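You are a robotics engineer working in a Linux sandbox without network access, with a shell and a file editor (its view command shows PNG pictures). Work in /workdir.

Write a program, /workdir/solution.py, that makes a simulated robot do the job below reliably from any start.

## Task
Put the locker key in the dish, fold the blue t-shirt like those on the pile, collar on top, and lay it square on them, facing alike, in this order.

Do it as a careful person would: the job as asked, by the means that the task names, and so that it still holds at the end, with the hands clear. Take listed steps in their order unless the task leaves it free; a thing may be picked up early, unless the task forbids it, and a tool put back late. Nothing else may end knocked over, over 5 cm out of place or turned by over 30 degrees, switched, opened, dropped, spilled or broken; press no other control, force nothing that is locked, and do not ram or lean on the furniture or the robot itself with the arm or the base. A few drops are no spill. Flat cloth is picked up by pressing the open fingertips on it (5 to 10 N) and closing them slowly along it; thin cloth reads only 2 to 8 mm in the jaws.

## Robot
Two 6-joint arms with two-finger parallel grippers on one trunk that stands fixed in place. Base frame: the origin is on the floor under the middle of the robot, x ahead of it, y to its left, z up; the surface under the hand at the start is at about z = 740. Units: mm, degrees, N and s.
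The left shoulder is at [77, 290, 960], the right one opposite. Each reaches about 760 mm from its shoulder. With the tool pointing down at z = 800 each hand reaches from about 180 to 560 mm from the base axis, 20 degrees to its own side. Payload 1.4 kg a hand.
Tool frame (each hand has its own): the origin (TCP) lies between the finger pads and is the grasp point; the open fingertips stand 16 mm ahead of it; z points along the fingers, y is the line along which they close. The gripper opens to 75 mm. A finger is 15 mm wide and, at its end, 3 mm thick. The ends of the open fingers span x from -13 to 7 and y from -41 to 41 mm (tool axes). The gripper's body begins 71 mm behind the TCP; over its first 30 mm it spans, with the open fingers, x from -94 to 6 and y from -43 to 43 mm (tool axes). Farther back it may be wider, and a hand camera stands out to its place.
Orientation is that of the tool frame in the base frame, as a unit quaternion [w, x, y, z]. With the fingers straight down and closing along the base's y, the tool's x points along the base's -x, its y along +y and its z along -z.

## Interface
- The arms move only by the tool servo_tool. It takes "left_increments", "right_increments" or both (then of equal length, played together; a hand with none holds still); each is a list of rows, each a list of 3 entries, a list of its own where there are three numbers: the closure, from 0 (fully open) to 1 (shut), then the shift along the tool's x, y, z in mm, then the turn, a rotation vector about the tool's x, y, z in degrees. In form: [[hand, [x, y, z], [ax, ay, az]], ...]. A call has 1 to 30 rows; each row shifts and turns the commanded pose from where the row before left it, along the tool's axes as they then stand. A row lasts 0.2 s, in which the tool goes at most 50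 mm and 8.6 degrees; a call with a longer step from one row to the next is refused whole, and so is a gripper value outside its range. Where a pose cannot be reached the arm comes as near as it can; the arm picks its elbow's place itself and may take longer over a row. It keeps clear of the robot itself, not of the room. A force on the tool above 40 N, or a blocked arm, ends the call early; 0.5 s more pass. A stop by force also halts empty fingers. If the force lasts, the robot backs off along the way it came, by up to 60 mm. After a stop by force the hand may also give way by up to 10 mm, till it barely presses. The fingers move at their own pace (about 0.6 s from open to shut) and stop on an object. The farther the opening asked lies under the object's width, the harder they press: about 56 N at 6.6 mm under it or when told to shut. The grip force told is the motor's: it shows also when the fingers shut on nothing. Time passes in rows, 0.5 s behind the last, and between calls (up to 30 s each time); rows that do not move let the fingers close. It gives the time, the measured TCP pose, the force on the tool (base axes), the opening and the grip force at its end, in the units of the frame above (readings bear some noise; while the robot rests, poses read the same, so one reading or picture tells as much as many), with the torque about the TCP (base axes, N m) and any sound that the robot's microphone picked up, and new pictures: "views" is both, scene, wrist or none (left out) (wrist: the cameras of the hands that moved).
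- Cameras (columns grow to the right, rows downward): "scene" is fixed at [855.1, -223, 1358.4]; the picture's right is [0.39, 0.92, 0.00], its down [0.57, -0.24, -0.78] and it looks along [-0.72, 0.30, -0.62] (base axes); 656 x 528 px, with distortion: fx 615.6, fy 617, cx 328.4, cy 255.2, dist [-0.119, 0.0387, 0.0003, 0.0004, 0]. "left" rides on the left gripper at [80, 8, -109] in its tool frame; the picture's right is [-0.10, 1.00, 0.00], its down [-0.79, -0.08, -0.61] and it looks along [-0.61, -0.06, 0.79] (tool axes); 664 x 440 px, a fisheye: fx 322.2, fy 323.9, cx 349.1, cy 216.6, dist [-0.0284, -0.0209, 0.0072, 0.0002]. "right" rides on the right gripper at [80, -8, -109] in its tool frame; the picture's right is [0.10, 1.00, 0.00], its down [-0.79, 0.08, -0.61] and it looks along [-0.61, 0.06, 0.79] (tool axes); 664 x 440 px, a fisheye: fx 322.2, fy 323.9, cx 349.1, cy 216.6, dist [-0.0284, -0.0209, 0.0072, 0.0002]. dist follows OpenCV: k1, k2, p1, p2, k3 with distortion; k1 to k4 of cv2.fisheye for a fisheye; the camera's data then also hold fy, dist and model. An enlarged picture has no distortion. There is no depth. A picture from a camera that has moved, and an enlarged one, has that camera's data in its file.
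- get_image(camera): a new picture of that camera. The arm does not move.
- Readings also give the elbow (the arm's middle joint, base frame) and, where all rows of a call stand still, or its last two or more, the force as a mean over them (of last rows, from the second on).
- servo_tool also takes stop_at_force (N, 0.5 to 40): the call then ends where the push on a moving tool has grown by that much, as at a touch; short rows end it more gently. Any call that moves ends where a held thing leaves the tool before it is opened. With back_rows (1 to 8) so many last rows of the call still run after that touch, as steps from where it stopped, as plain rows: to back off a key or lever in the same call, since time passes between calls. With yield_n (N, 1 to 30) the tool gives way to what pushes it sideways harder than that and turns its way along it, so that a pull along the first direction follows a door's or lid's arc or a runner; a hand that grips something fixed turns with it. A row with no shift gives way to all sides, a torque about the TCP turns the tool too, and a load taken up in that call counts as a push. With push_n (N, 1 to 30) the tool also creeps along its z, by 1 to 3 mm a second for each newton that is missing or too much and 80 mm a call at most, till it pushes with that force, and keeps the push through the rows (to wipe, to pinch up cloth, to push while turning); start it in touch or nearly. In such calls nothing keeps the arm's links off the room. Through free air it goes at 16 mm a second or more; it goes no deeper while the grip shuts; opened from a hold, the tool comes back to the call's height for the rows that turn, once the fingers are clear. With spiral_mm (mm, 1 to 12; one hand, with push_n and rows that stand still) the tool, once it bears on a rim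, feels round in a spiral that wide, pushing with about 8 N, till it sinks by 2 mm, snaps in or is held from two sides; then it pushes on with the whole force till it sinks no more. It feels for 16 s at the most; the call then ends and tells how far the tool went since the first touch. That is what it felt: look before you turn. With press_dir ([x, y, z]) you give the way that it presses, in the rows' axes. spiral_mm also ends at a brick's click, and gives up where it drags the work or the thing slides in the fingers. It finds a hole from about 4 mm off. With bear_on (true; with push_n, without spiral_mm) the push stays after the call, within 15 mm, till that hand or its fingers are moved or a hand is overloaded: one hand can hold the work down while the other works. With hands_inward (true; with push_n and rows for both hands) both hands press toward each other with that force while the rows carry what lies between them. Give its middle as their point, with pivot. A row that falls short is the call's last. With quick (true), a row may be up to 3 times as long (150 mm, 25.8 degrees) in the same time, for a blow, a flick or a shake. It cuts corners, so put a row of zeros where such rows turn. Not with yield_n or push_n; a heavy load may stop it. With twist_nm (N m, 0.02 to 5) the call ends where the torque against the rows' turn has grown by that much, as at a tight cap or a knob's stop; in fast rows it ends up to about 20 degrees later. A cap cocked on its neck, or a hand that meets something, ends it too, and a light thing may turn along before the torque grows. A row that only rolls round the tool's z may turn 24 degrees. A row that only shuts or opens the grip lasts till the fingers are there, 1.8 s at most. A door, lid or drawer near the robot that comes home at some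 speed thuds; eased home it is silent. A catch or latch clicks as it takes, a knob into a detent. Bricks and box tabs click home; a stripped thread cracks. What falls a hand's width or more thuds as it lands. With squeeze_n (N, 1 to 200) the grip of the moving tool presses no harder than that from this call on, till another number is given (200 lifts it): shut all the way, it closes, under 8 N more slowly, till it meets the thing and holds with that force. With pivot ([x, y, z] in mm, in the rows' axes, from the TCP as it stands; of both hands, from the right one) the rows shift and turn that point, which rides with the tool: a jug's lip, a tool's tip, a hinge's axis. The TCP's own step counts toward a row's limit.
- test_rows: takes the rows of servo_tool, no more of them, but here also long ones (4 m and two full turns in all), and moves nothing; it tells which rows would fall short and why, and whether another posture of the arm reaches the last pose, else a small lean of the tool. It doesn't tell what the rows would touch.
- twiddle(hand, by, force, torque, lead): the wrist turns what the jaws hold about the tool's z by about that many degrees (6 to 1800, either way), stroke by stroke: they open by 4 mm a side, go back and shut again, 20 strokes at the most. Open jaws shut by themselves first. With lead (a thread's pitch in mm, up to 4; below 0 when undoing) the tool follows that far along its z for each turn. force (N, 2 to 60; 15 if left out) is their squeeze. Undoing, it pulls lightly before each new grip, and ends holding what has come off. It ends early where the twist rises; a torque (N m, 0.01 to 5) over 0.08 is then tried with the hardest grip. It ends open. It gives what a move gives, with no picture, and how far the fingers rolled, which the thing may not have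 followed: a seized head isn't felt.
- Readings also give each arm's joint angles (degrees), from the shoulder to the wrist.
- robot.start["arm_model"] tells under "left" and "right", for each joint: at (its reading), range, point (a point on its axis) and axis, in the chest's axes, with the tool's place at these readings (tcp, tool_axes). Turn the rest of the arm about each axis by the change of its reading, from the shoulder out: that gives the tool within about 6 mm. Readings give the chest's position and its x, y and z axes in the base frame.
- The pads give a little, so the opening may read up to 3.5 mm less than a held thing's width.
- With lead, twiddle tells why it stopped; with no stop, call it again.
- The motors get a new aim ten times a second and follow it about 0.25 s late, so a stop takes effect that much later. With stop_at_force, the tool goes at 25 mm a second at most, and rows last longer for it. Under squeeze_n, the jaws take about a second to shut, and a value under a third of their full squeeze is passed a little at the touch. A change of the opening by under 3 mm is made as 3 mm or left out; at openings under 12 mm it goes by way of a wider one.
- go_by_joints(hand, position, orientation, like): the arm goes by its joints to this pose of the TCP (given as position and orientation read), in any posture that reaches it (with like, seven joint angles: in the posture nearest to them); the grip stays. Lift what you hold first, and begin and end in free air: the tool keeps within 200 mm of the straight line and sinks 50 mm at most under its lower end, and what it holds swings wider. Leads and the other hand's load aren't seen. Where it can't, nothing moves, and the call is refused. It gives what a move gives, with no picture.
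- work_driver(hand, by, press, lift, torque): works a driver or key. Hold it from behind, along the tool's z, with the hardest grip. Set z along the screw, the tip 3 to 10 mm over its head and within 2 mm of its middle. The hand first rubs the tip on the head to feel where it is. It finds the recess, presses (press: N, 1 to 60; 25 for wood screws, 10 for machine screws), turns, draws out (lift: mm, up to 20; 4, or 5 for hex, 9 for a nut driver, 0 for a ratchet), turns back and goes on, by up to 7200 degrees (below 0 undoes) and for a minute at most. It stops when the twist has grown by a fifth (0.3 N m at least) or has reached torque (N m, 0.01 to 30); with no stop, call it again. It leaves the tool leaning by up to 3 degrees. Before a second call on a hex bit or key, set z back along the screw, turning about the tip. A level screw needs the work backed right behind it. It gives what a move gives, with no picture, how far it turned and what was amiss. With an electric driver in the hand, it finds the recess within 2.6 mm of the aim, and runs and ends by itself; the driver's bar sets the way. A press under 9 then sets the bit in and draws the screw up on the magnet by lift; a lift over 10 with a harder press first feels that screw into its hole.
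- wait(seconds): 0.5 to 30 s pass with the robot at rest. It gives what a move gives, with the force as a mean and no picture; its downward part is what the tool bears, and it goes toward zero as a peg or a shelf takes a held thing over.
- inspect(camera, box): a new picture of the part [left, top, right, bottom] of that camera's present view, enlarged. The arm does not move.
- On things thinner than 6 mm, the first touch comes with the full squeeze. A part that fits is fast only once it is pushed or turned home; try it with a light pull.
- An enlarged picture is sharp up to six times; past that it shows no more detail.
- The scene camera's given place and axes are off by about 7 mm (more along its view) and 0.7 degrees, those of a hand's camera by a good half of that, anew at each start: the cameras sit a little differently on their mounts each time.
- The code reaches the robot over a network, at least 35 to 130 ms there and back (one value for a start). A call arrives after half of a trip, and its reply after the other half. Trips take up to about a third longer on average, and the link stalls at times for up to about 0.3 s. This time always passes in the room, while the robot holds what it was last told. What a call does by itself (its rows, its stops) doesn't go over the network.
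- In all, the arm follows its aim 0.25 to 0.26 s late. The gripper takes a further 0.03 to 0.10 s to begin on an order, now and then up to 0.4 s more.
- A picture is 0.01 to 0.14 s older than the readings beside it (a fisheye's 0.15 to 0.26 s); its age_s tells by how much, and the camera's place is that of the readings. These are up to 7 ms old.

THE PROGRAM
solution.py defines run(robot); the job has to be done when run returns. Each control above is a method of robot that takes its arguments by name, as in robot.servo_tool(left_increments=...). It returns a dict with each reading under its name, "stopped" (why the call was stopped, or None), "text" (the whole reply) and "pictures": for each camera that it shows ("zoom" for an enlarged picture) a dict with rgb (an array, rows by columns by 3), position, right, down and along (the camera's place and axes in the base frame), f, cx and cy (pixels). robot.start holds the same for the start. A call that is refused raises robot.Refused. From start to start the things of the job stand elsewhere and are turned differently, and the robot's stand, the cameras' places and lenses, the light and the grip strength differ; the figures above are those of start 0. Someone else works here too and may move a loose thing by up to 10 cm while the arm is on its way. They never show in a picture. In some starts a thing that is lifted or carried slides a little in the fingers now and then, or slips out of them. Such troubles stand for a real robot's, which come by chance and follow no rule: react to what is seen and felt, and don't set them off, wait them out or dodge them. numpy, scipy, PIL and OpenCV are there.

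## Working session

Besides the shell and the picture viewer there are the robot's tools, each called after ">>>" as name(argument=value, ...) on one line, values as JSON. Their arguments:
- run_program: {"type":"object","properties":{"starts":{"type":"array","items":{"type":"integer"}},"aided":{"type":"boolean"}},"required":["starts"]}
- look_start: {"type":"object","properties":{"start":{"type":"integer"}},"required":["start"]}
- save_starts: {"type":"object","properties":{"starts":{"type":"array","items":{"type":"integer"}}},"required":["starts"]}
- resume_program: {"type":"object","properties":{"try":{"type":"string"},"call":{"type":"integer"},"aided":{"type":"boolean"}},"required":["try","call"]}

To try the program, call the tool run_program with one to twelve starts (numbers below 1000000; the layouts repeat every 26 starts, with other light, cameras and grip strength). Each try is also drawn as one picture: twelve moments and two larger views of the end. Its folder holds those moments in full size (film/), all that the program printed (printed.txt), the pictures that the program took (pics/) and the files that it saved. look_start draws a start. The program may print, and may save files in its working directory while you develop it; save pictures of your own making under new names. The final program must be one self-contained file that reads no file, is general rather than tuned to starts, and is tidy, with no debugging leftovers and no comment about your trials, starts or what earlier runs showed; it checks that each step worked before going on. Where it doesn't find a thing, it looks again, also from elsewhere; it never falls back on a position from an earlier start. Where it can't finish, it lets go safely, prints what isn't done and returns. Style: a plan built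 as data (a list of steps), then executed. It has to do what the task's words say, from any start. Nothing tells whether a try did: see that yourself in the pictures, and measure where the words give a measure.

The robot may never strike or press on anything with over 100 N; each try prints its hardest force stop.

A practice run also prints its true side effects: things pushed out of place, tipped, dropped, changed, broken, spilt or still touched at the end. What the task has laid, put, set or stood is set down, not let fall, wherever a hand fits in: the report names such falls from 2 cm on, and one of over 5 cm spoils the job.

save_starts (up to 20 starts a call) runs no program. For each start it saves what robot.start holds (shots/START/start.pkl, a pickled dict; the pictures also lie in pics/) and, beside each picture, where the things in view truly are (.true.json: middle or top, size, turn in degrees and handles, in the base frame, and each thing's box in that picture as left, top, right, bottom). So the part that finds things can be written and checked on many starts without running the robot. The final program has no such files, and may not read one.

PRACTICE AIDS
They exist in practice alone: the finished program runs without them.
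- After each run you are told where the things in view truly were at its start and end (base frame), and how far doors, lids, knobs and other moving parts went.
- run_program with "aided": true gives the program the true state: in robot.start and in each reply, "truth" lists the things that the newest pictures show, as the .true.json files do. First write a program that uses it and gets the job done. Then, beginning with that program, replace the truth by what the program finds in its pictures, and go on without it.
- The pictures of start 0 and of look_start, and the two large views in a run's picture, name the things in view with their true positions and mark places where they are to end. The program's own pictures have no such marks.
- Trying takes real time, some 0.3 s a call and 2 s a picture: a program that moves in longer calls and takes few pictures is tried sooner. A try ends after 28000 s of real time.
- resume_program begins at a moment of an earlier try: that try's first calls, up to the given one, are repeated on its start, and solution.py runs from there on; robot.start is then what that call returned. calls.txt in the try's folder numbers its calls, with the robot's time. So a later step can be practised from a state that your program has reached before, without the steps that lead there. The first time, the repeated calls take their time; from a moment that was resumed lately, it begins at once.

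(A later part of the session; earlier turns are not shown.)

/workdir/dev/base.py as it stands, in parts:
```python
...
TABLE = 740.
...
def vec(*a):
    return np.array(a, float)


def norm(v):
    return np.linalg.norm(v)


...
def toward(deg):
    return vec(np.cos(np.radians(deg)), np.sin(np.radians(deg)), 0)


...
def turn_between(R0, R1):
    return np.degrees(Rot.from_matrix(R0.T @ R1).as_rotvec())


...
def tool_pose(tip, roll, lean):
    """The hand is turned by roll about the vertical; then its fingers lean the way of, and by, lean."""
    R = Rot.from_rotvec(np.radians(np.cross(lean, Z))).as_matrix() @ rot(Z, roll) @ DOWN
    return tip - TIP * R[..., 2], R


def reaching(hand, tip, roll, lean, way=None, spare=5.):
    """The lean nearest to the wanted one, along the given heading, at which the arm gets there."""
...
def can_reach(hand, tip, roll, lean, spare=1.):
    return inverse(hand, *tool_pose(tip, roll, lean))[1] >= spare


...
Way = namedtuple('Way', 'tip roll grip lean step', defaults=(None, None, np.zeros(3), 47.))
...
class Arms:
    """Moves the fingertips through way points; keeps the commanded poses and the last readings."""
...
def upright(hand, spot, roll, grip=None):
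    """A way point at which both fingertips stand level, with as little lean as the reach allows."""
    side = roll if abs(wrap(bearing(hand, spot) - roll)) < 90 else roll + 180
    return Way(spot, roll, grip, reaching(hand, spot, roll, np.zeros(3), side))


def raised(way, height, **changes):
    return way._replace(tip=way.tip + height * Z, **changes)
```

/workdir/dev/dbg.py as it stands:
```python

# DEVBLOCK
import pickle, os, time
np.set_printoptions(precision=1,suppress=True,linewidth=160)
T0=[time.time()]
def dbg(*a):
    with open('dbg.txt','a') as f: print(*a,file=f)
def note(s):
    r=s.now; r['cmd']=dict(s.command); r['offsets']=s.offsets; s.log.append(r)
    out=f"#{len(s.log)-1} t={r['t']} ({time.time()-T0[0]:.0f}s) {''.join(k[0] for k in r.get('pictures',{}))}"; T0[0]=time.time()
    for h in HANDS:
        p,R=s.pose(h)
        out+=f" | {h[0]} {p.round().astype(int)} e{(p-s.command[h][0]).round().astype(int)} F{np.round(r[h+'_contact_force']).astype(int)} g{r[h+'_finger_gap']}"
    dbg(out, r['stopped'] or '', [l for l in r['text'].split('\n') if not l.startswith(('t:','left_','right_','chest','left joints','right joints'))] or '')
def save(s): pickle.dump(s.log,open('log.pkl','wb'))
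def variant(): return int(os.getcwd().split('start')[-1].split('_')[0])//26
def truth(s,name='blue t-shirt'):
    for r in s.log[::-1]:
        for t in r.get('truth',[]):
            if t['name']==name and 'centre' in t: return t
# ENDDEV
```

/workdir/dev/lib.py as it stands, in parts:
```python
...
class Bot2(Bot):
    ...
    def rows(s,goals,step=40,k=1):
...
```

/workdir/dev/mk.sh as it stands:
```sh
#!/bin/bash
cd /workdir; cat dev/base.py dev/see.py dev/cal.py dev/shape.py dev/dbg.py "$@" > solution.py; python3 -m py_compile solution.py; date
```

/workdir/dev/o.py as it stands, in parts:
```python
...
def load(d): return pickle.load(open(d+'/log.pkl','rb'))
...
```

```bash
cd /workdir && cat dev/see.py dev/shape.py dev/cal.py
```

```text
# ---------------------------------------------------------------- pictures
FINGERS = np.array([[250, 160], [284, 160], [292, 315], [420, 315], [414, 156], [450, 156],
                    [590, 320], [530, 440], [170, 440], [120, 320]])


class View:
    """A hand camera's picture, placed by the arm's joint angles and their offsets."""

    def __init__(self, reply, hand, offsets=np.zeros(6)):
        self.hand, self.camera = hand, reply['pictures'][hand]
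        c = self.camera
        self.rgb, self.read_at = c['rgb'], np.array(c['position'], float)
        self.read_axes = np.c_[c['right'], c['down'], c['along']]
        self.lens = np.array([[c['f'], 0, c['cx']], [0, c['fy'], c['cy']], [0, 0, 1.]]), np.array(c['dist'], float)
        self.joints = np.delete(np.array(reply[hand + '_joint angles'], float), 2)
        self.jacobian = jacobian(hand, self.joints, self.read_at)
        self.free = np.ones(self.rgb.shape[:2], 'u1')
        cv2.fillPoly(self.free, [FINGERS], 0)
        shut = int(1.15 * (75 - reply[hand + '_finger_gap']))
        if shut > 3:
            cv2.rectangle(self.free, (250, 156), (292 + shut, 440), 0, -1)
            cv2.rectangle(self.free, (414 - shut, 156), (450, 440), 0, -1)
        self.place(offsets)

    def place(self, offsets):
        d = self.jacobian @ np.radians(offsets)
        self.at, self.axes = self.read_at + 1000 * d[:3], Rot.from_rotvec(d[3:]).as_matrix() @ self.read_axes

    def pixels(self, points):
        (K, k), d = self.lens, (points - self.at) @ self.axes
        r = np.hypot(d[..., 0], d[..., 1]) + 1e-9
        a = np.arctan2(r, d[..., 2])
        s = a * np.polyval(np.r_[k[::-1], 1], a * a) / r
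        return np.where(a < 1.05, K[0, 0] * d[..., 0] * s + K[0, 2], -9).astype('f4'), \
            (K[1, 1] * d[..., 1] * s + K[1, 2]).astype('f4')

    def rays(self, pixels):
        n = cv2.fisheye.undistortPoints(np.asarray(pixels, float).reshape(-1, 1, 2), *self.lens)[:, 0]
        n = np.c_[n, np.ones(len(n))]
        return n / np.linalg.norm(n, axis=1, keepdims=True)

    def ground(self, pixels, z=TABLE):
        d = self.rays(pixels) @ self.axes.T
        return self.at + d * ((z - self.at[2]) / d[:, 2])[:, None]

    def sample(self, image, points):
        return cv2.remap(image, *self.pixels(points), cv2.INTER_LINEAR)

    @functools.cache
    def colours(self):
        """The picture's colours as fractions of the table's."""
        rgb = cv2.GaussianBlur(self.rgb, (0, 0), .8).astype('f4') + 2
        grey = rgb.mean(2)
        return rgb / np.median(rgb[(grey > .85 * np.percentile(grey[self.free > 0], 93)) & (self.free > 0)], 0)

    def cloth(self):
        c = self.colours()
        return (c[..., 2] > 1.25 * c[..., 0]) & (c.mean(2) < .7) | self.stripe()

    def stripe(self):
        r, g, b = np.moveaxis(self.colours(), 2, 0)
        return (r > 1.7 * b) & (g > 1.25 * b) & (r > .4)

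    def dark(self):
        c = self.colours()
        return (c[..., 2] < 1.25 * c[..., 0]) & (c.max(2) < .45)


def grid(box, pitch, z):
    """Points at height z over (x0, x1, y0, y1), laid out as a picture with the far left corner first."""
    x, y = np.meshgrid(np.arange(box[1], box[0], -pitch), np.arange(box[3], box[2], -pitch), indexing='ij')
    return np.dstack([x, y, np.full(x.shape, z)])


def blobs(mask):
    """The connected parts of a mask, the largest first."""
    n, labels, stats, _ = cv2.connectedComponentsWithStats(mask.astype('u1'))
    return [labels == k + 1 for k in np.argsort(-stats[1:, cv2.CC_STAT_AREA])[:8]]


def knob_pixel(view):
    """Where the key's red knob is in the picture, or None."""
    c = view.colours()
    red = (c[..., 0] > 1.9 * c[..., 1]) & (c[..., 0] > 1.9 * c[..., 2]) & (c[..., 1] < 1.35 * c[..., 2]) \
        & (c[..., 0] > .2) & (view.free > 0)
    for blob in blobs(cv2.morphologyEx(red.astype('u1'), cv2.MORPH_CLOSE, np.ones((5, 5)))):
        hull = cv2.convexHull(cv2.findNonZero(blob.astype('u1')))
        m = cv2.moments(hull)
        if m['m00'] < 40 or not view.free[cv2.dilate(blob.astype('u1'), np.ones((5, 5))) > 0].all():
            continue
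        pixel = vec(m['m10'], m['m01']) / m['m00']
        width = 2 * np.sqrt(m['m00'] / np.pi) * norm(view.ground(pixel, TABLE + 12)[0] - view.at) / view.lens[0][0, 0]
        if 22 < width < 46:
            return pixel


Fit = namedtuple('Fit', 'at angle score')


class Map:
    """A top view of one kind of thing: 1 where every picture shows it, -1 where one does not, 0 where none sees."""
    BOX, PITCH = (120, 980, -860, 780), 2.

    def __init__(self, views, kind=View.cloth, height=3.):
        points = grid(self.BOX, self.PITCH, TABLE + height)
        value = np.full(points.shape[:2], 2., 'f4')
        for w in views:
            seen = w.sample(w.free.astype('f4'), points) > .99
            value[seen] = np.minimum(value, 2 * w.sample(kind(w).astype('f4'), points) - 1)[seen]
        self.points, self.value = points, np.where(value > 1, 0, value).astype('f4')

    def cell(self, p):
        return np.stack([self.BOX[3] - p[..., 1], self.BOX[1] - p[..., 0]], -1) / self.PITCH

    def inside(self, polygon):
        return cv2.fillPoly(np.zeros(self.value.shape, 'u1'), [np.rint(self.cell(polygon)).astype('i4')], 1) > 0

    def fit(self, outline, near, radius, angles, band=9):
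        """Where, and how turned, a piece of outline (the thing on its left) fits best; the score is 1 at most."""
        line = np.vstack([np.linspace(a, b, int(norm(np.subtract(b, a))) + 1) for a, b in zip(outline, outline[1:])])
        inward = np.gradient(line, axis=0) @ [[0, 1], [-1, 0]]
        inward /= np.linalg.norm(inward, axis=1, keepdims=True) + 1e-9
        depth = np.arange(-band + .5, band)
        probes = np.pad((line + depth[:, None, None] * inward).reshape(-1, 2), ((0, 0), (0, 1)))
        weight = np.repeat(np.sign(depth), len(line)) / len(probes)
        k, r = int(np.linalg.norm(probes, axis=1).max() / self.PITCH) + 2, int(radius / self.PITCH)
        u, v = np.rint(self.cell(near)).astype(int)
        patch = cv2.warpAffine(self.value, vec([1, 0, k + r - u], [0, 1, k + r - v]), (2 * (k + r) + 1,) * 2)
        best = Fit(level(near), 0., -1.)
        for angle in angles:
            kernel = np.zeros((2 * k + 1,) * 2, 'f4')
            np.add.at(kernel, tuple(np.rint(k - (probes @ rot(Z, angle).T)[:, :2] / self.PITCH).astype(int).T), weight)
            _, score, _, (du, dv) = cv2.minMaxLoc(cv2.matchTemplate(patch, kernel, cv2.TM_CCORR))
            if score > best.score:
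                best = Fit(vec(self.BOX[1] - (v + dv - r) * self.PITCH, self.BOX[3] - (u + du - r) * self.PITCH, TABLE),
                           float(angle), score)
        return best


def placed(fit, x, y):
    """The point (x, y) of a fitted thing, on the table."""
    return fit.at + x * toward(fit.angle) + y * toward(fit.angle + 90)


def rectangle(length, width):
    return [(length / 2 * i, width / 2 * j) for i, j in ((1, 1), (-1, 1), (-1, -1), (1, -1), (1, 1))]


def span(middle, half, step=2.):
    return middle + np.arange(-half, half + .01, step)


# ---------------------------------------------------------------- outlines (x toward the collar, y to the left)
NEAR_HEM_CORNER = [(80, 0), (0, 0), (0, 80)][::-1]
FAR_HEM_CORNER = [(45, 0), (0, 0), (0, -140)]
SHOULDER = [(0, 0), (2, 45), (8, 60), (18, 69), (8, 78), (0, 100), (-17, 143), (-35, 175)]
NECKLINE = [(x, -y) for x, y in SHOULDER[:0:-1]] + SHOULDER


def table_edge(views):
    """The x of the table's near edge."""
    points = grid((140, 420, -300, 300), 2., TABLE)
    rises = []
    for w in views:
        shade = np.where(w.sample(w.free, points) > 0, w.sample(w.colours().min(2), points), np.nan)
        rises.append(np.clip(shade[:-4] - shade[4:], -.15, .15))
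    return points[2 + np.argmax(np.nansum(np.hstack(rises), 1)), 0, 0]


def find_key(views):
    """The middle of the key's knob, from one picture or more, or None."""
    seen = [(w, p) for w, p in ((w, knob_pixel(w)) for w in views) if p is not None]
    if not seen:
        return None
    guesses = [np.array([w.ground(p, TABLE + h)[0] for w, p in seen]) for h in np.arange(12, 80, 2.)]
    return min(guesses, key=lambda g: g.std(0).sum() + .08 * g[0, 2]).mean(0)


def blade_heading(view, knob):
    """The way that the key's blade points: the darkest grey spoke round the knob."""
    angles = np.arange(0, 360, 5.)
    ring = np.array([[knob - 6 * Z + r * toward(a) for r in range(26, 38, 2)] for a in angles])
    shade = np.where(view.sample(view.cloth().astype('u1') | ~view.free & 1, ring) > 0, 1,
                     view.sample(view.colours().max(2), ring)).mean(1)
    return angles[np.argmax(np.minimum(np.roll(shade, 4), np.roll(shade, -4)) - shade)]


Shape = namedtuple('Shape', 'at angle length width skew sticks_out off_centre')


def measure(views, near, angle, height, apart=None):
    """The folded cloth at a place: its middle, the way its collar points, its size and how neat it is."""
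    top = Map(views, height=height)
    mask = top.value > 0
    if apart is not None:
        mask &= ~top.inside(np.array([placed(apart, *c) for c in rectangle(apart.length + 30, apart.width + 36)]))
    mask = cv2.morphologyEx(mask.astype('u1'), cv2.MORPH_CLOSE, np.ones((9, 9)))
    parts = [b for b in blobs(cv2.morphologyEx(mask, cv2.MORPH_OPEN, np.ones((3, 3)))) if b.sum() > 8000]
    if not parts:
        return None
    blob = min(parts, key=lambda b: norm(level(top.points[b].mean(0)) - level(near)))
    points = top.points[blob]
    middle = level(points.mean(0))

    def borders(u, v, share):
        cuts = np.linspace(*np.percentile(u, [50 - share, 50 + share]), 16)
        rows = [v[abs(u - c) < 3] for c in cuts]
        return cuts, np.array([r.min() - 1 if len(r) else 0 for r in rows]), \
            np.array([r.max() + 1 if len(r) else 0 for r in rows])

    for _ in range(3):
        u, v = ((points - middle) @ rot(Z, angle))[:, :2].T
        cuts, right, left = borders(u, v, 40)
        angle += np.degrees(np.arctan(np.polyfit(cuts, (left + right) / 2, 1)[0]))
    across, back, front = borders(v, u, 40)
    left_side, right_side, back_side = np.median(left), np.median(right), np.median(back)
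    front_side = np.median(front[5:11]) + 16
    axis = (left_side + right_side) / 2
    stripe = (Map(views, View.stripe, height).value > 0) & blob
    s = (top.points[stripe] - middle) @ toward(angle + 90)
    out = max(v.max() - left_side, right_side - v.min(), back_side - u.min(), u.max() - front_side)
    frame = Fit(middle, angle, 1.)
    return Shape(placed(frame, (front_side + back_side) / 2, axis), angle, front_side - back_side,
                 left_side - right_side, np.degrees(np.arctan(np.polyfit(across, back, 1)[0])), out,
                 np.percentile(s, [2, 98]).mean() - axis if len(s) > 60 else np.inf)


# ---------------------------------------------------------------- finding the joints' offsets
OFFSET_SPREAD = vec(.5, .6, .6, 2.5, 2.5, 2.5)    # degrees, fixed for a run
JOINT_PLAY = vec(.1, .1, .1, .5, .4, 1.)          # degrees, from picture to picture


def features(view):
    u, v = view.pixels(grid((150, 950, -800, 700), 1.5, TABLE + 15))
    grey = (255 * np.clip(view.colours().mean(2) / 1.15, 0, 1) ** .6).astype('u1')
    usable = cv2.erode(cv2.remap(view.free, u, v, cv2.INTER_NEAREST), np.ones((13, 13)))
    points, marks = cv2.SIFT_create(1200, contrastThreshold=.008).detectAndCompute(
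        cv2.remap(grey, u, v, cv2.INTER_LINEAR), usable)
    p = np.array([k.pt for k in points], 'f4').reshape(-1, 2)
    if len(p) < 8:
        return None
    return p, marks, view.rays(np.hstack([cv2.remap(m, p[:, :1], p[:, 1:], cv2.INTER_LINEAR) for m in (u, v)]))


def matches(views):
    found, pairs = [features(w) for w in views], []
    for a, b in itertools.combinations(range(len(views)), 2):
        if found[a] is None or found[b] is None:
            continue
        (pa, ma, ra), (pb, mb, rb) = found[a], found[b]
        ij = [(m.queryIdx, m.trainIdx) for m, n in cv2.BFMatcher().knnMatch(ma, mb, k=2)
              if m.distance < .8 * n.distance and norm(pa[m.queryIdx] - pb[m.trainIdx]) < 90]
        if len(ij) >= 8:
            i, j = np.array(ij).T
            good = cv2.estimateAffine2D(pa[i], pb[j], ransacReprojThreshold=20.)[1]
            if good is not None and good.sum() >= 6:
                pairs += [(a, b, ra[m], rb[n]) for m, n in np.array(ij)[good[:, 0] > 0][:100]]
    return pairs


def calibrate(views):
    """The joint offsets of both arms with which the pictures agree about the things on the table."""
    pairs = matches(views)
    if len(pairs) < 40:
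        raise Trouble('the pictures have too little in common')
    ia, ib, ra, rb = (np.array(c) for c in zip(*pairs))
    band = vec(TABLE, TABLE + 65)

    def errors(x):
        x = x.reshape(-1, 6)
        for w, play in zip(views, x[2:]):
            w.place(x[HANDS.index(w.hand)] * OFFSET_SPREAD + play * JOINT_PLAY)
        axes, at = np.array([w.axes for w in views]), np.array([w.at for w in views])
        a, b = np.einsum('nij,nj->ni', axes[ia], ra), np.einsum('nij,nj->ni', axes[ib], rb)
        d, ab = at[ib] - at[ia], (a * b).sum(1)
        far, near = ((at[ia, 2, None] - band) / np.maximum(-a[:, 2:], .05)).T
        t = np.clip(((d * a).sum(1) - ab * (d * b).sum(1)) / np.maximum(1 - ab * ab, 1e-6), near, far)
        seen = a * t[:, None] - d
        return 320 * (seen / np.linalg.norm(seen, axis=1, keepdims=True) - b)

    x = np.zeros(6 * (2 + len(views)))
    for soft in (30, 20, 10, 5, 3, 2, 1.5, 1.5):
        e = errors(x)
        weight = 1 / (1 + (e * e).sum(1, keepdims=True) / soft ** 2) / max(1.5, soft / 4)
        J = np.array([((errors(x + 1e-3 * d) - e) * weight).ravel() * 1e3 for d in np.eye(len(x))]).T
        x = x - np.linalg.solve(J.T @ J + np.eye(len(x)), J.T @ (e * weight).ravel() + x)
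    errors(x)
    return {h: x[6 * i:6 * i + 6] * OFFSET_SPREAD for i, h in enumerate(HANDS)}
```

```bash
cd /workdir && cat dev/o.py dev/s.py dev/fake.py; python3 dev/s.py 014 'strip|TROUBLE|C A|^N|^F|survey' | cut -c1-330 | head -70; cat runs/014_start3/dbg.txt | cut -c1-170 | tail -22
```

```text
import sys,glob,re
for f in ('base','see','cal','shape','dbg'): exec(open(f'/workdir/dev/{f}.py').read())
def runs(tag):
    if '_' in tag:
        t,ns=tag.split('_',1); return [d for n in ns.split('+') for d in glob.glob(f'/workdir/runs/{t}_start{n}')]
    return sorted(glob.glob(f'/workdir/runs/{tag}*'),key=lambda d:(d.split('/')[-1][:3],int(re.findall(r'\d+',d)[-1])))
def load(d): return pickle.load(open(d+'/log.pkl','rb'))
def gam(im):
    return (255*np.clip(im/np.percentile(im.mean(2),92)*1.0,0,1)**0.65).astype('u1')
def gridp(box,res,z=745):
    XX,YY=np.meshgrid(np.arange(box[1],box[0],-res),np.arange(box[3],box[2],-res),indexing='ij'); return np.dstack([XX,YY,np.full_like(XX,z,float)])
def ortho(w,box,res=1.5,z=745):
    im=w.sample(gam(w.rgb),gridp(box,res,z))
    for x in range(200,box[1],100):
        for y in range(-900,1000,100): cv2.circle(im,(int((box[3]-y)/res),int((box[1]-x)/res)),4 if y==0 and x==500 else 2,(255,255,0),-1)
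    return im
def sheet(ims,cols,width,lab):
    h=int(width*ims[0].shape[0]/ims[0].shape[1]); out=[]
    for im,l in zip(ims,lab):
        im=cv2.resize(im,(width,h),interpolation=cv2.INTER_AREA); cv2.putText(im,l,(3,14),0,.5,(255,40,40),1,cv2.LINE_AA); out.append(im)
    while len(out)%cols: out.append(out[0]*0)
    cv2.imwrite('/workdir/view/s.png',np.vstack([np.hstack(out[i:i+cols]) for i in range(0,len(out),cols)])[...,::-1])
if __name__=='__main__':
    # o.py tag cols width box idx:cam[:r] ...
    ims=[];lab=[];box=eval(sys.argv[4])
    for tag in sys.argv[1].split(','):
      for d in runs(tag):
        try: log=load(d)
        except Exception as e: print(d,e); continue
        for spec in sys.argv[5:]:
            s=spec.split(':'); cam={'l':'left','r':'right','s':'scene'}[s[1]]
            try: r=log[int(s[0])]; c=r['pictures'][cam]
            except Exception: print('missing',d,spec); continue
            off=log[-1].get('offsets',{}).get(cam,np.zeros(6))
            ims.append(gam(c['rgb']) if len(s)>2 or cam=='scene' else ortho(View(r,cam,off),box)); lab.append(d.split('start')[-1]+' '+spec)
    sheet(ims,int(sys.argv[2]),int(sys.argv[3]),lab)
def drawfit(im,box,res,fit,outline,col=(255,0,0)):
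    P=np.array([placed(fit,*p) for p in outline]); cv2.polylines(im,[np.rint(np.c_[box[3]-P[:,1],box[1]-P[:,0]]/res).astype('i4')],False,col,1,cv2.LINE_AA)
import sys; sys.path.insert(0,'/workdir/dev')
from o import *
pat=sys.argv[2]
def short(l):
    l=re.sub(r'np\.float\d+\(([^)]*)\)',r'\1',l); l=re.sub(r'array\(|, 740\. *\]\)|[a-z_]+=|Fit|Shape|\[','',l)
    l=re.sub(r'-?\d+\.\d+',lambda m:('%.2f' if abs(float(m[0]))<1 else '%.0f')%float(m[0]),l); return re.sub(r'[ ,]+',' ',l.replace('. ',' ').replace('.,',' ')).strip()
for d in runs(sys.argv[1]):
    print(d.split('start')[-1],' ; '.join(short(l)[:260] for l in open(d+'/dbg.txt') if re.search(pat,l)))
import sys,os,pickle,tempfile,numpy as np
from scipy.spatial.transform import Rotation as Rot
src=open('/workdir/solution.py').read()
class Fake:
    class Refused(Exception): pass
    def __init__(s,n):
        s.start=pickle.load(open(f'/workdir/shots/{n%26}/start.pkl','rb')); s.s=dict(s.start); s.n=0; s.gap=3
    def servo_tool(s,**k):
        r=dict(s.s); q=3 if k.get('quick') else 1
        for h in('left','right'):
            rows=k.get(h+'_increments')
            if not rows: continue
            assert len(rows)<=30
            p=np.array(r[h+'_position']); R=Rot.from_quat(np.roll(r[h+'_orientation'],-1))
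            for g,d,a in rows:
                assert 0<=g<=1 and np.linalg.norm(d)<=50*q and np.linalg.norm(a)<=8.6*q,(g,d,a)
                p=p+R.apply(d); R=R*Rot.from_rotvec(np.radians(a))
            r[h+'_position']=p.tolist(); r[h+'_orientation']=np.roll(R.as_quat(),1).tolist(); r[h+'_finger_gap']=max(s.gap,75*(1-g)); n=len(rows)
        r['t']=round(r['t']+.2*n+.6,1); r['stopped']=None; r['text']=f'rows {n}'; s.n+=1
        s.s=r; return dict(r)
def dry(n,xe,pile,steps,show):
    d=tempfile.mkdtemp()+f'/start{n}'; os.makedirs(d); os.chdir(d); g={}
    exec(src,g); vec,Fit,Shape=g['vec'],g['Fit'],g['Shape']; f=Fake(n)
    g['Map'].fit=lambda s,o,near,r,angles,band=9:Fit(g['level'](near) if r<200 else vec(450,350,740),float(np.mean(angles)),1.)
    g['Map'].__init__=lambda *a,**k:None
    def measure(views,near,angle,height,apart=None):
        if apart is None: return Shape(vec(*pile[:2],740),pile[2],345,265,0,0,0)
        return Shape(g['level'](near),angle,675 if angle>60 else 350,265,0,0,0)
    g.update(measure=measure,calibrate=lambda v:{h:np.zeros(6) for h in ('left','right')},table_edge=lambda v:xe)
    def key(s): s.dish=Fit(vec(450,350,740),0.,1.)
    g['Job'].key_into_dish=key
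    g['run'](f); print('==',n,xe,pile,f.s['t']); seen=0
    for l in open('dbg.txt'):
        if l[0]=='#':
            if show: print(l.split('(')[0],l.split('|')[1].split(' e[')[0],l.split('|')[2].split(' e[')[0],l.split('[')[-1].strip())
        elif l[0]=='=': step=l.strip(); seen=0; show and print(step)
        elif l[0] in 'UT' and seen<2: print(step,l.strip()[:200]); seen+=1
if __name__=='__main__':
    for i,a in enumerate(sys.argv[2:]): dry(*eval(a),None,i<int(sys.argv[1]))
3 == survey ; survey 242 ( 542 -446 740 ]) 12 347 264 -0.33 4 -5) 83 {'left': -0.40 0.30 0.10 0.40 -0.30 2]) 'right': 0.50 -0.10 0.10 -1 -1 -1])} ; N (286 278 -84 0.88) ; F (470 282 -38 0.87) ; C A (264 222 20 0.84) (554 88 2 0.62) (550 88 0.00 0.64) ; strip (447 87 93 675 205 0.05 41 6) ; TROUBLE the arm stopped: out of reach
29 == survey ; survey 234 ( 533 -450 740 ]) 12 343 265 -0.45 2 -4) 78 {'left': -0.40 0.20 0.20 0.80 -0.30 2 ]) 'right': 0.20 -0.30 -0.20 -0.40 -1 -2])} ; N (278 270 -84 0.88) ; F (466 282 -35 0.86) ; C A (260 216 18 0.79) (542 84 2 0.65) (540 80 0.00 0.68) ; TROUBLE the arm stopped: out of reach
55 == survey ; survey 238 ( 538 -444 740 ]) 12 347 266 -0.31 2 -4) 86 {'left': -0.30 0.40 0.10 -0.10 -0.50 2]) 'right': 0.50 -0.40 -0.20 -0.70 -1 -1])} ; N (286 284 -84 0.88) ; F (480 294 -35 0.88) ; C A (270 234 20 0.83) (570 90 0.00 0.73) (570 90 0.00 0.82) ; strip (440 91 93 673 190 -0.93 39 3) ; TROUBLE the arm stopped: out 
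81 == survey ; survey 238 ( 534 -444 740 ]) 12 342 261 0.01 2 -5) 84 {'left': -0.20 0.10 -0.20 1 -0.40 2]) 'right': 0.30 -0.30 -0.20 -0.60 -1 -1 ])} ; N (286 272 -84 0.89) ; F (486 288 -35 0.85) ; C A (264 230 20 0.83) (556 102 4 0.68) (556 102 4 0.70) ; strip (443 92 94 660 198 1 38 17) ; TROUBLE the arm stopped: stopped in row
107 == survey ; survey 232 ( 527 -443 740 ]) 13 343 263 0.00 2 -4) 87 {'left': -0.20 -0 -0.20 2 -0.20 2]) 'right': -0 -0 -0.20 -0.60 -2 -1])} ; N (280 272 -84 0.88) ; F (472 278 -38 0.86) ; C A (260 222 22 0.78) (586 72 0.00 0.76) (584 70 -2 0.81) ; strip (438 100 94 669 181 -0.88 38 18) ; TROUBLE the arm stopped: stopped in row
133 == survey ; survey 240 ( 530 -442 740.]) 12 345 263 -0.24 2 -5) 87 {'left': -0 -0.20 -0.10 1 -0.20 1]) 'right': 0 -0 0.10 -1 -1 -0.40])} ; N (286 270 -84 0.87) ; F (456 272 -35 0.87) ; C A (264 230 22 0.81) (544 76 -4 0.46) (526 78 -12 0.55) ; strip (449 109 94 652 200 7 41 19) ; TROUBLE the arm stopped: out of reach
159 == survey ; survey 234 ( 527 -446 740 ]) 13 342 263 -0.11 2 -4) 84 {'left': -0.10 0.10 -0.20 1 -0.30 2]) 'right': 0.10 -0.60 -0.60 0.20 -1 -0.80])} ; N (276 272 -84 0.88) ; F (456 288 -41 0.86) ; C A (254 234 18 0.81) (556 66 -2 0.70) (554 64 -4 0.78) ; TROUBLE the arm stopped: out of reach
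185 == survey ; survey 240 ( 539 -450 740 ]) 12 349 269 -0.69 3 -4) 81 {'left': -0.40 -0.10 -0.20 1 -0.10 2]) 'right': 0.20 -0.10 0.30 -1 -2 -1])} ; N (282 272 -84 0.89) ; F (462 288 -35 0.84) ; C A (260 228 20 0.84) (544 68 -2 0.63) (540 68 -4 0.81) ; strip (442 84 93 668 203 9 39 5) ; TROUBLE the arm stopped: out of reach
211 == survey ; survey 238 ( 533 -446 740 ]) 12 345 265 0.26 2 -4) 83 {'left': -0.20 0 -0.20 0.90 -0.30 2]) 'right': 0.40 -0.10 0 -1 -1 -0.90])} ; N (286 276 -84 0.89) ; F (476 280 -38 0.88) ; C A (264 232 20 0.83) (566 98 4 0.76) (568 96 4 0.77) ; strip (437 88 93 668 192 4 39 -6) ; TROUBLE the arm stopped: out of reach
237 == survey ; survey 232 ( 528 -449 740 ]) 13 345 266 0.01 2 -4) 81 {'left': -0.40 -0.20 -0.30 2 -0.50 2]) 'right': -0.10 0.30 0.10 -1 -2 -1])} ; N (282 276 -84 0.86) ; F (470 304 -41 0.70) ; C A (266 232 18 0.79) (552 110 4 0.67) (550 112 4 0.61) ; TROUBLE the arm stopped: out of reach
263 == survey ; survey 234 ( 538 -449 740 ]) 13 350 270 -0.42 3 -4) 83 {'left': -0.30 0.30 0 0.70 0 2]) 'right': 0.50 -0.40 -0.20 -1 -2 -1])} ; N (272 274 -84 0.87) ; F (476 296 -35 0.87) ; C A (260 224 18 0.80) (546 88 4 0.74) (546 88 4 0.71) ; TROUBLE the arm stopped: out of reach
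289 == survey ; survey 236 ( 532 -436 740 ]) 13 340 257 -0.06 3 -5) 92 {'left': -0.20 0.20 -0 0.90 0.10 1]) 'right': 0.10 -0.20 0 -0.60 -2 -0.90])} ; N (284 280 -84 0.89) ; F (496 294 -38 0.86) ; C A (270 232 26 0.74) (534 134 4 0.48) (530 118 -4 0.39) ; TROUBLE the arm stopped: stopped in row 15 (left hand): the held thing left
#19 t=55.2 (25s)  | l [ 300  428 1255] e[1 0 0] F[ 0 -1 -2] g75.0 | r [316 253 762] e[15 25 43] F[ 0 -1  7] g3.6  
#20 t=58.1 (42s)  | l [ 300  428 1255] e[1 0 1] F[ 0 -1 -3] g75.0 | r [ 310 -120  812] e[-1  4 -2] F[ 2  4 -1] g3.6  
#21 t=59.9 (32s) l | l [ 300  429 1257] e[2 1 3] F[0 2 2] g75.0 | r [ 309 -121  810] e[-2  3 -3] F[ 2  3 -1] g3.6  
F Fit(at=array([470., 282., 740.]), angle=-38.0, score=0.8670006394386292)
#22 t=62.8 (47s)  | l [475 253 826] e[-2  4  2] F[-6  2 -1] g45.0 | r [ 309 -121  810] e[-2  3 -3] F[ 2  3 -1] g3.6  
#23 t=66.0 (46s)  | l [474 249 758] e[ 7  0 14] F[ 3 -1  5] g3.3 | r [ 309 -121  810] e[-2  3 -3] F[ 2  3 -2] g3.6  
#24 t=72.8 (81s)  | l [ 505  304 1320] e[ 5 -8 -9] F[ 0 -1 -2] g3.3 | r [ 508 -151 1315] e[ 5  8 -6] F[3 2 5] g3.3  
#25 t=78.2 (56s)  | l [284 226 772] e[ 8 -3  2] F[ 2 -1  2] g3.3 | r [ 429 -202  776] e[ 2 10  7] F[-2  2  2] g3.3  
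#26 t=80.4 (16s)  | l [272 230 896] e[-3  0 -4] F[ 0  1 -3] g26.4 | r [ 423 -209  891] e[-4  2 -8] F[ 0  0 -2] g26.1  
== fold_sides
#27 t=84.5 (5s) rl | l [ 300  430 1254] e[2 1 0] F[ 0  0 -3] g75.0 | r [ 294 -433 1247] e[ 2 -2  1] F[0 0 0] g75.0  
C A Fit(at=array([264., 222., 740.]), angle=20.0, score=0.836407482624054) Fit(at=array([554.,  88., 740.]), angle=2.0, score=0.6210528016090393) Fit(at=array([550.,  88.
#28 t=88.6 (6s) rl | l [527 215 829] e[2 1 5] F[3 0 1] g45.0 | r [312 113 824] e[-1 -3  3] F[-2 -8  1] g45.0  
#29 t=91.8 (29s)  | l [524 213 758] e[ 8 -3 18] F[ 6 -1  6] g4.5 | r [315 119 762] e[12 17 29] F[1 2 8] g3.3  
#30 t=98.6 (70s)  | l [ 497  392 1068] e[-6 -3 -3] F[-3 -1 -2] g3.0 | r [ 493 -236 1065] e[-5  5 -2] F[-7  0 -5] g3.0  
#31 t=103.0 (31s)  | l [295 399 768] e[ 0 -1  0] F[ 0 -1  2] g3.0 | r [ 295 -235  768] e[4 4 1] F[3 0 3] g3.0  
#32 t=105.9 (12s)  | l [288 399 900] e[-1  0 -1] F[-4 -1 -2] g26.1 | r [ 282 -239  901] e[-2 -1  0] F[-3 -1 -2] g26.1  
== fold_in_half
#33 t=110.1 (4s) rl | l [ 231  191 1143] e[ 1  1 -1] F[ 0  0 -2] g75.0 | r [ 294 -432 1248] e[ 2 -1  2] F[ 1 -1  1] g75.0  
strip Shape(at=array([446.9,  86.6, 740. ]), angle=np.float64(93.42740245059967), length=np.float64(674.7819450051251), width=np.float64(204.62394517913017), skew=np.floa
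#34 t=114.0 (4s) rl | l [338  80 977] e[-20  21 154] F[-2  2 -2] g46.2 | r [502   6 982] e[-27 -56 163] F[-2 -3 -2] g45.9  ['left hand out of reach, approached as far as 
TROUBLE the arm stopped: out of reach
```

```bash
cd /workdir && python3 dev/o.py 014 3 600 200,760,-350,480 33:l && cp view/s.png view/a.png && python3 dev/o.py 014 4 450 200,760,-350,480 27:l
```

```text
missing /workdir/runs/014_start29 33:l
missing /workdir/runs/014_start159 33:l
missing /workdir/runs/014_start237 33:l
missing /workdir/runs/014_start263 33:l
missing /workdir/runs/014_start289 33:l
```

View /workdir/view/a.png

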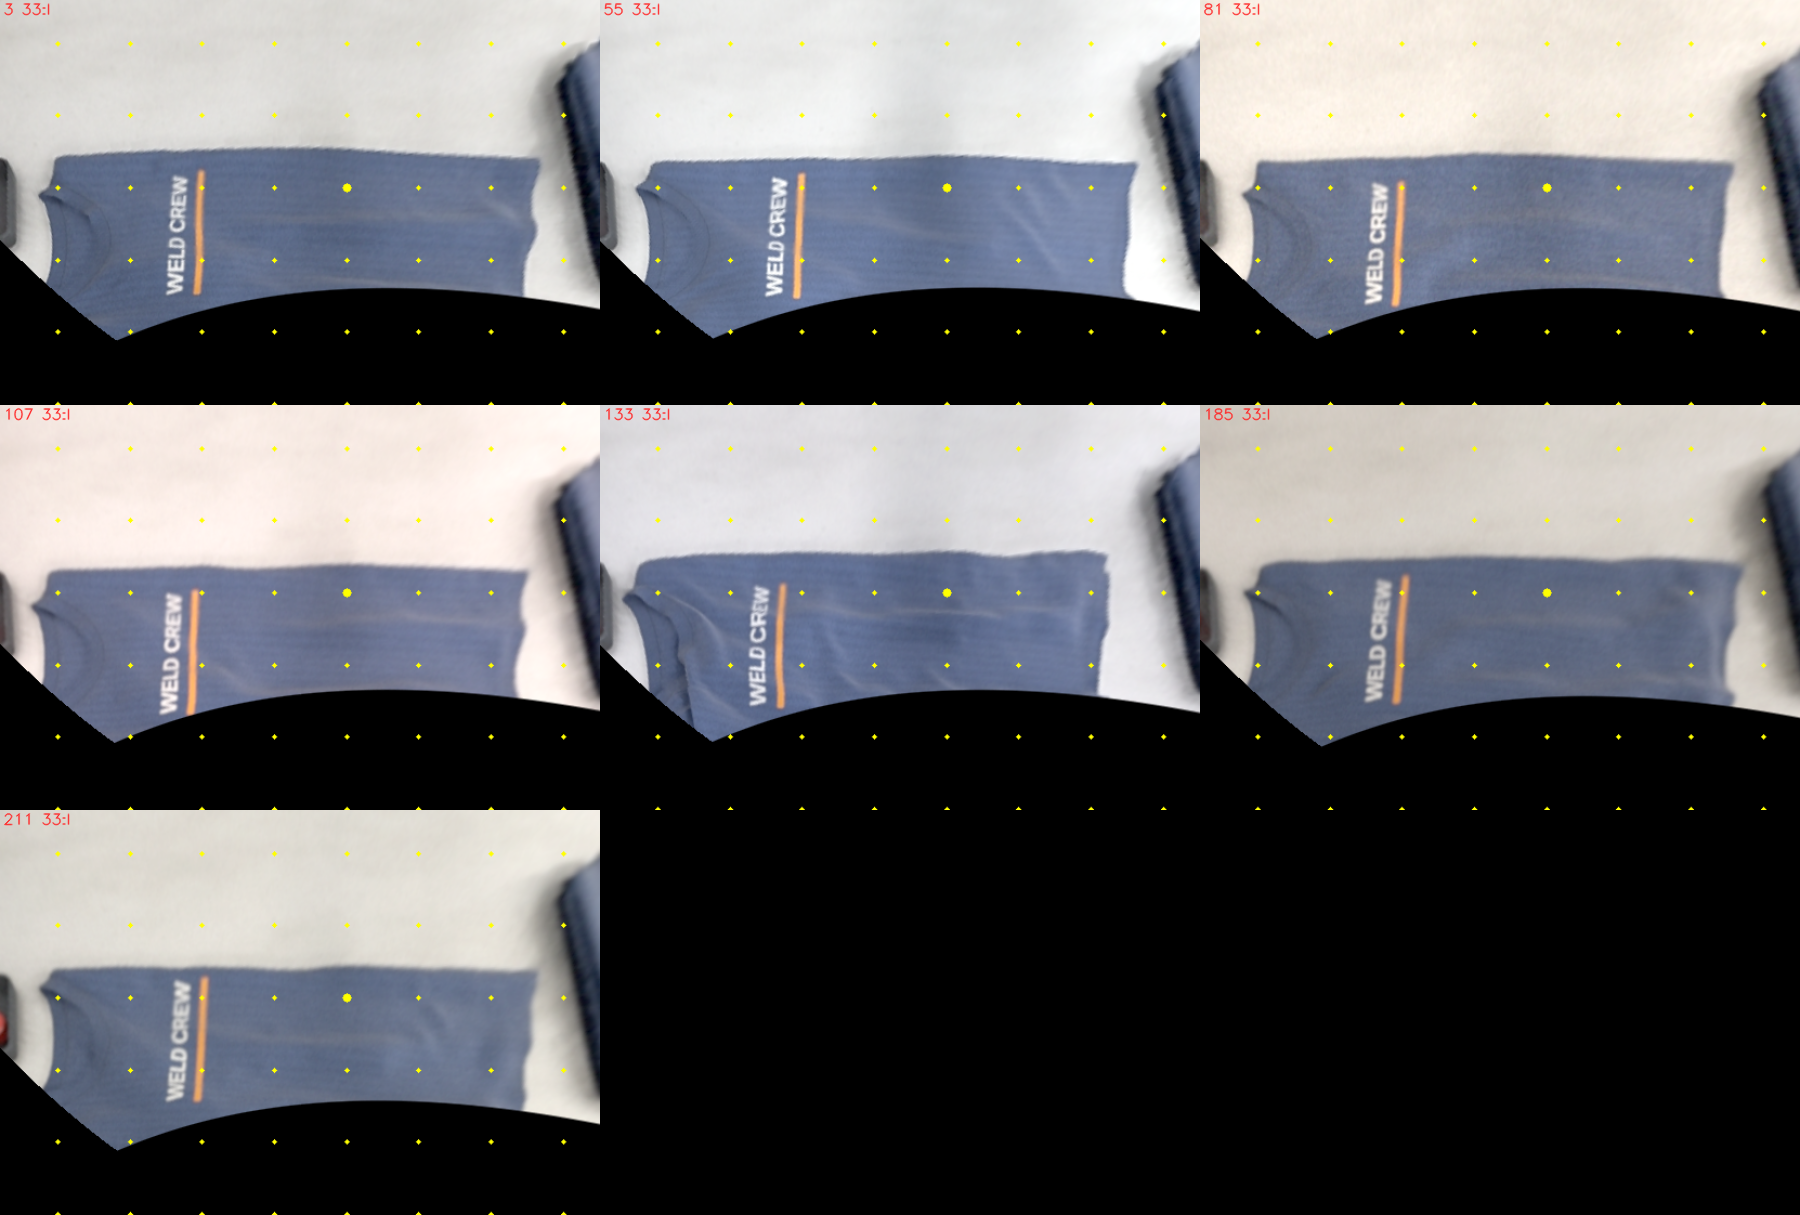

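View /workdir/view/s.png

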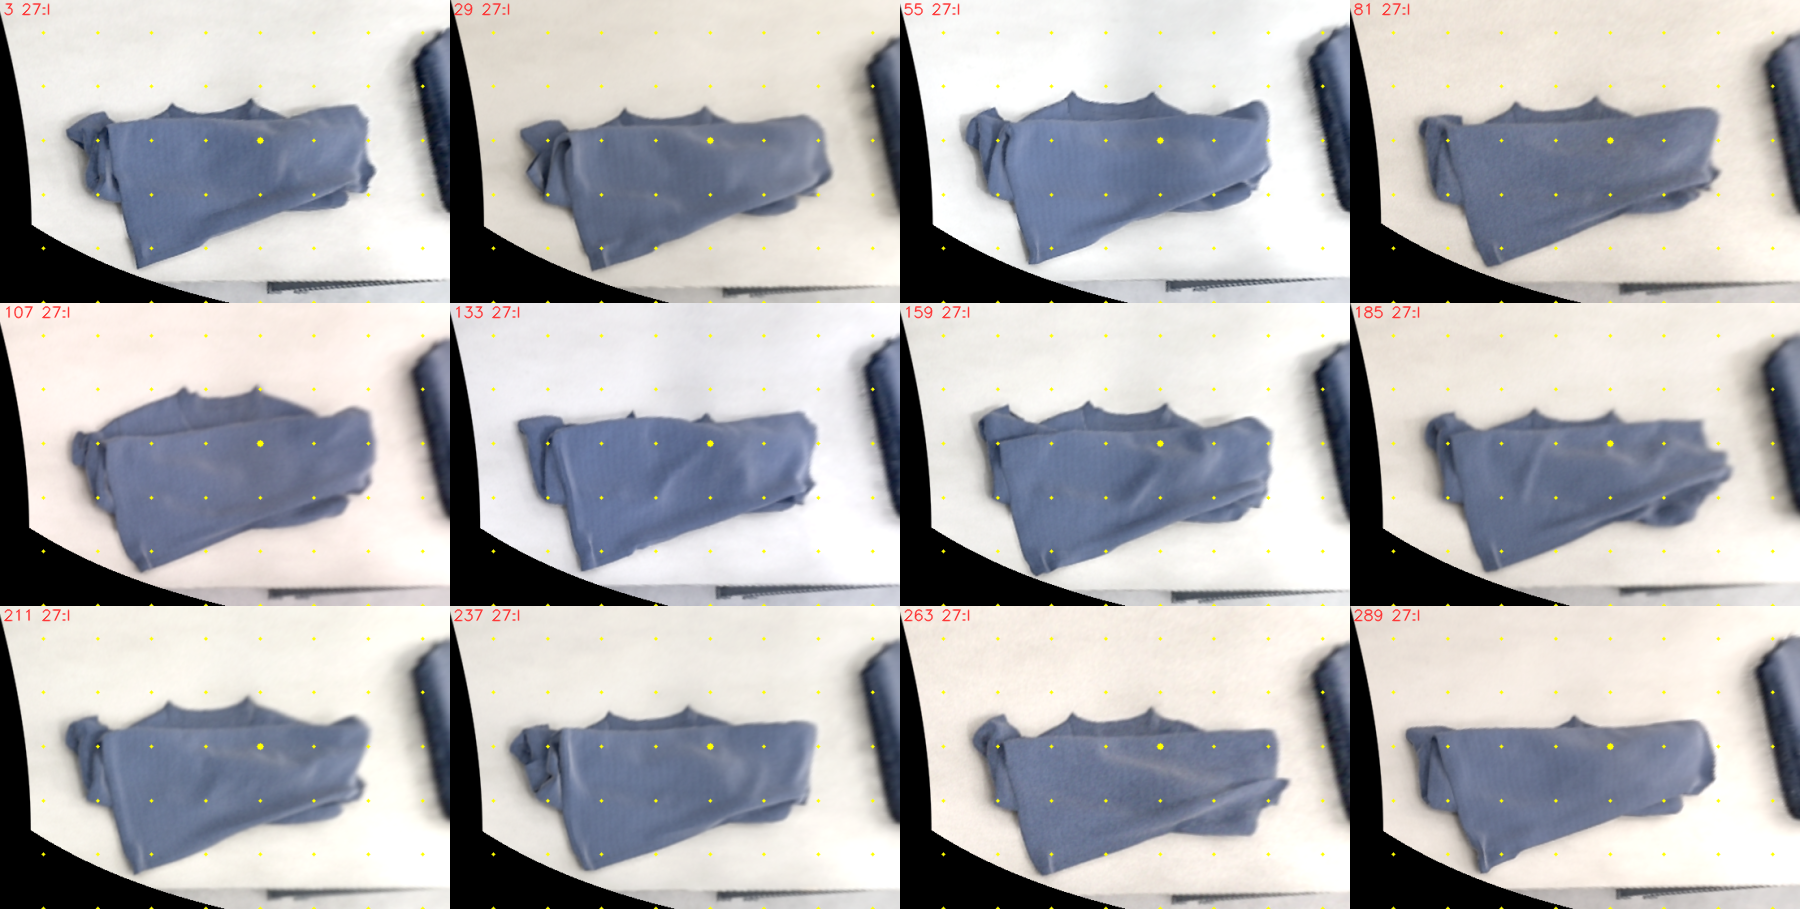

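```bash
cd /workdir && cat > dev/e10.py <<'EOF'
def probe(robot,arms,paths):
    call={}
    for h,ws in paths.items():
        p0,R0=arms.command[h]; rows=[]
        for w in ws:
            p,R=tool_pose(w.tip,w.roll,reaching(h,w.tip,w.roll,w.lean,spare=2)); rows.append([.4,(R0.T@(p-p0)).tolist(),turn_between(R0,R).tolist()]); p0,R0=p,R
        call[h+'_increments']=rows
    return robot.test_rows(**call)
def run(robot):
    arms=Arms(robot); first=True
    for y in (0,70,140):
      for xn in (275,305,340,385):
        for ll in (0,12,25):
          for dl in (0,-15):
            c=vec(xn+115,y,TABLE+4); e=toward(dl)
            L=Way(c-115*e,dl,.4,ll*e)
            Rs=[upright('right',c+(175-12*k)*e,dl,.4) for k in range(12)]
            Rs=[w if can_reach('right',w.tip,w.roll,w.lean) else None for w in Rs]
            ks=[k for k in range(12) if Rs[k] is not None]; Rs=[Rs[k] for k in ks]
            if not Rs: dbg(y,xn,ll,dl,'unreachable'); continue
            r=probe(robot,arms,dict(left=[raised(L,150)._replace(tip=L.tip+vec(0,150,150)),L]+[L]*(len(Rs)+1),
                 right=[Way(vec(450,-250,900),0.),Way(vec(450,-250,900),0.),Way(Rs[0].tip+vec(0,-100,30),dl,.4,Rs[0].lean)]+Rs))
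            if first: dbg({k:v for k,v in r.items() if k!='pictures'}); first=False
            dbg(y,xn,ll,dl,'k0',ks[0],'lean',round(norm(Rs[min(len(Rs)-1,max(0,5-ks[0]))].lean)),r['text'].replace('\n',' '))
EOF
dev/mk.sh dev/e10.py; python3 - <<'EOF'
import json,glob
for n in range(26):
    T={}
    for f in glob.glob(f'/workdir/shots/{n}/pics/*.true.json'):
        j=json.load(open(f)); 
        for t in (j if isinstance(j,list) else j.get('things',j.get('truth',[]))): T[t['name']]=t
    if n==0: print(T.keys(), [ (k,list(v.keys())) for k,v in T.items()])
    print(n,' | '.join(f"{k[:10]} {[round(a) for a in (v.get('centre') or v.get('top') or v.get('middle') or [])[:2]]} {v.get('turn','')}" for k,v in sorted(T.items())))
EOF
```

```text
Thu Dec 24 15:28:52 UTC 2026
dict_keys(['locker key', 'dish', 'blue t-shirt']) [('locker key', ['name', 'centre', 'size', 'yaw', 'tilt', 'foot_top_z', 'box']), ('dish', ['name', 'centre', 'size', 'yaw', 'tilt', 'foot_top_z', 'box']), ('blue t-shirt', ['name', 'centre', 'corners', 'top_z', 'own_corners', 'lies_open', 'neck', 'box'])]
0 blue t-shi [467, -84]  | dish [340, 257]  | locker key [303, -184] 
1 blue t-shi [567, 16]  | dish [476, 432]  | folded blu [574, -445]  | locker key [396, -120] 
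2 blue t-shi [467, 66]  | dish [401, 455]  | folded blu [493, -374]  | locker key [317, -45] 
3 blue t-shi [467, 16]  | dish [479, 390]  | locker key [339, -194] 
4 blue t-shi [517, -84]  | dish [459, 266]  | folded blu [564, -535]  | locker key [389, -299] 
5 blue t-shi [517, -84]  | dish [470, 252]  | folded blu [555, -529]  | locker key [374, -308] 
6 blue t-shi [517, 16]  | dish [474, 393]  | folded blu [640, -413]  | locker key [361, -160] 
7 blue t-shi [467, 16]  | dish [357, 350]  | folded blu [491, -405]  | locker key [302, -99] 
8 blue t-shi [517, 16]  | dish [476, 399]  | locker key [373, -114] 
9 blue t-shi [567, 16]  | dish [456, 374]  | locker key [435, -188] 
10 blue t-shi [517, -134]  | dish [443, 231]  | locker key [404, -329] 
11 blue t-shi [467, -34]  | dish [393, 340]  | locker key [320, -144] 
12 blue t-shi [517, 16]  | dish [454, 433]  | locker key [392, -179] 
13 blue t-shi [467, -34]  | dish [384, 335]  | locker key [300, -273] 
14 blue t-shi [417, -84]  | dish [279, 343]  | folded blu [509, -550]  | locker key [284, -292] 
15 blue t-shi [417, 16]  | dish [319, 377]  | locker key [269, -183] 
16 blue t-shi [467, -84]  | dish [380, 266]  | folded blu [494, -545]  | locker key [367, -302] 
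17 blue t-shi [517, 16]  | dish [511, 437]  | locker key [405, -176] 
18 blue t-shi [467, 16]  | dish [321, 424]  | folded blu [573, -401]  | locker key [302, -183] 
19 blue t-shi [467, 66]  | dish [342, 449]  | locker key [304, -68] 
20 blue t-shi [517, 16]  | dish [427, 377]  | locker key [343, -171] 
21 blue t-shi [417, 16]  | dish [354, 405]  | locker key [289, -116] 
22 blue t-shi [467, 16]  | dish [380, 447]  | folded blu [488, -428]  | locker key [291, -192] 
23 blue t-shi [517, -84]  | dish [371, 250]  | locker key [374, -274] 
24 blue t-shi [467, -84]  | dish [479, 326]  | folded blu [558, -530]  | locker key [328, -306] 
25 blue t-shi [517, -84]  | dish [462, 310]  | folded blu [523, -555]  | locker key [364, -252] 
```

>>> run_program(starts=[3], aided=true)

```text
start 3: the program ran to its end; ended at 9 s after 72 calls; force stops 0; side effects: none; picture: runs/015_start3/film.png
truly, at the start (base frame, mm): locker key middle [339.0, -194.0, 748.0], turned 101.0 degrees; dish top [479.0, 390.0, 744.0], turned -88.0 degrees; blue t-shirt middle [467.0, 16.0, 755.0], its own corners (two of the hem, then the upper outer ends) [[648.0, 304.0, 742.0], [287.0, 276.0, 742.0], [372.0, 12.0, 741.0], [561.0, 31.0, 741.0]], the middle of its top edge [453.0, -71.0, 772.0], 39% lying open; dish middle [479.0, 390.0, 752.0], turned -88.0 degrees
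truly, at the end (base frame, mm): locker key middle [339.0, -194.0, 748.0], turned 101.0 degrees; dish top [479.0, 390.0, 744.0], turned -88.0 degrees; blue t-shirt middle [467.0, 16.0, 755.0], its own corners (two of the hem, then the upper outer ends) [[648.0, 304.0, 742.0], [287.0, 276.0, 742.0], [372.0, 12.0, 741.0], [561.0, 31.0, 741.0]], the middle of its top edge [453.0, -71.0, 772.0], 39% lying open; dish middle [479.0, 390.0, 752.0], turned -88.0 degrees
```

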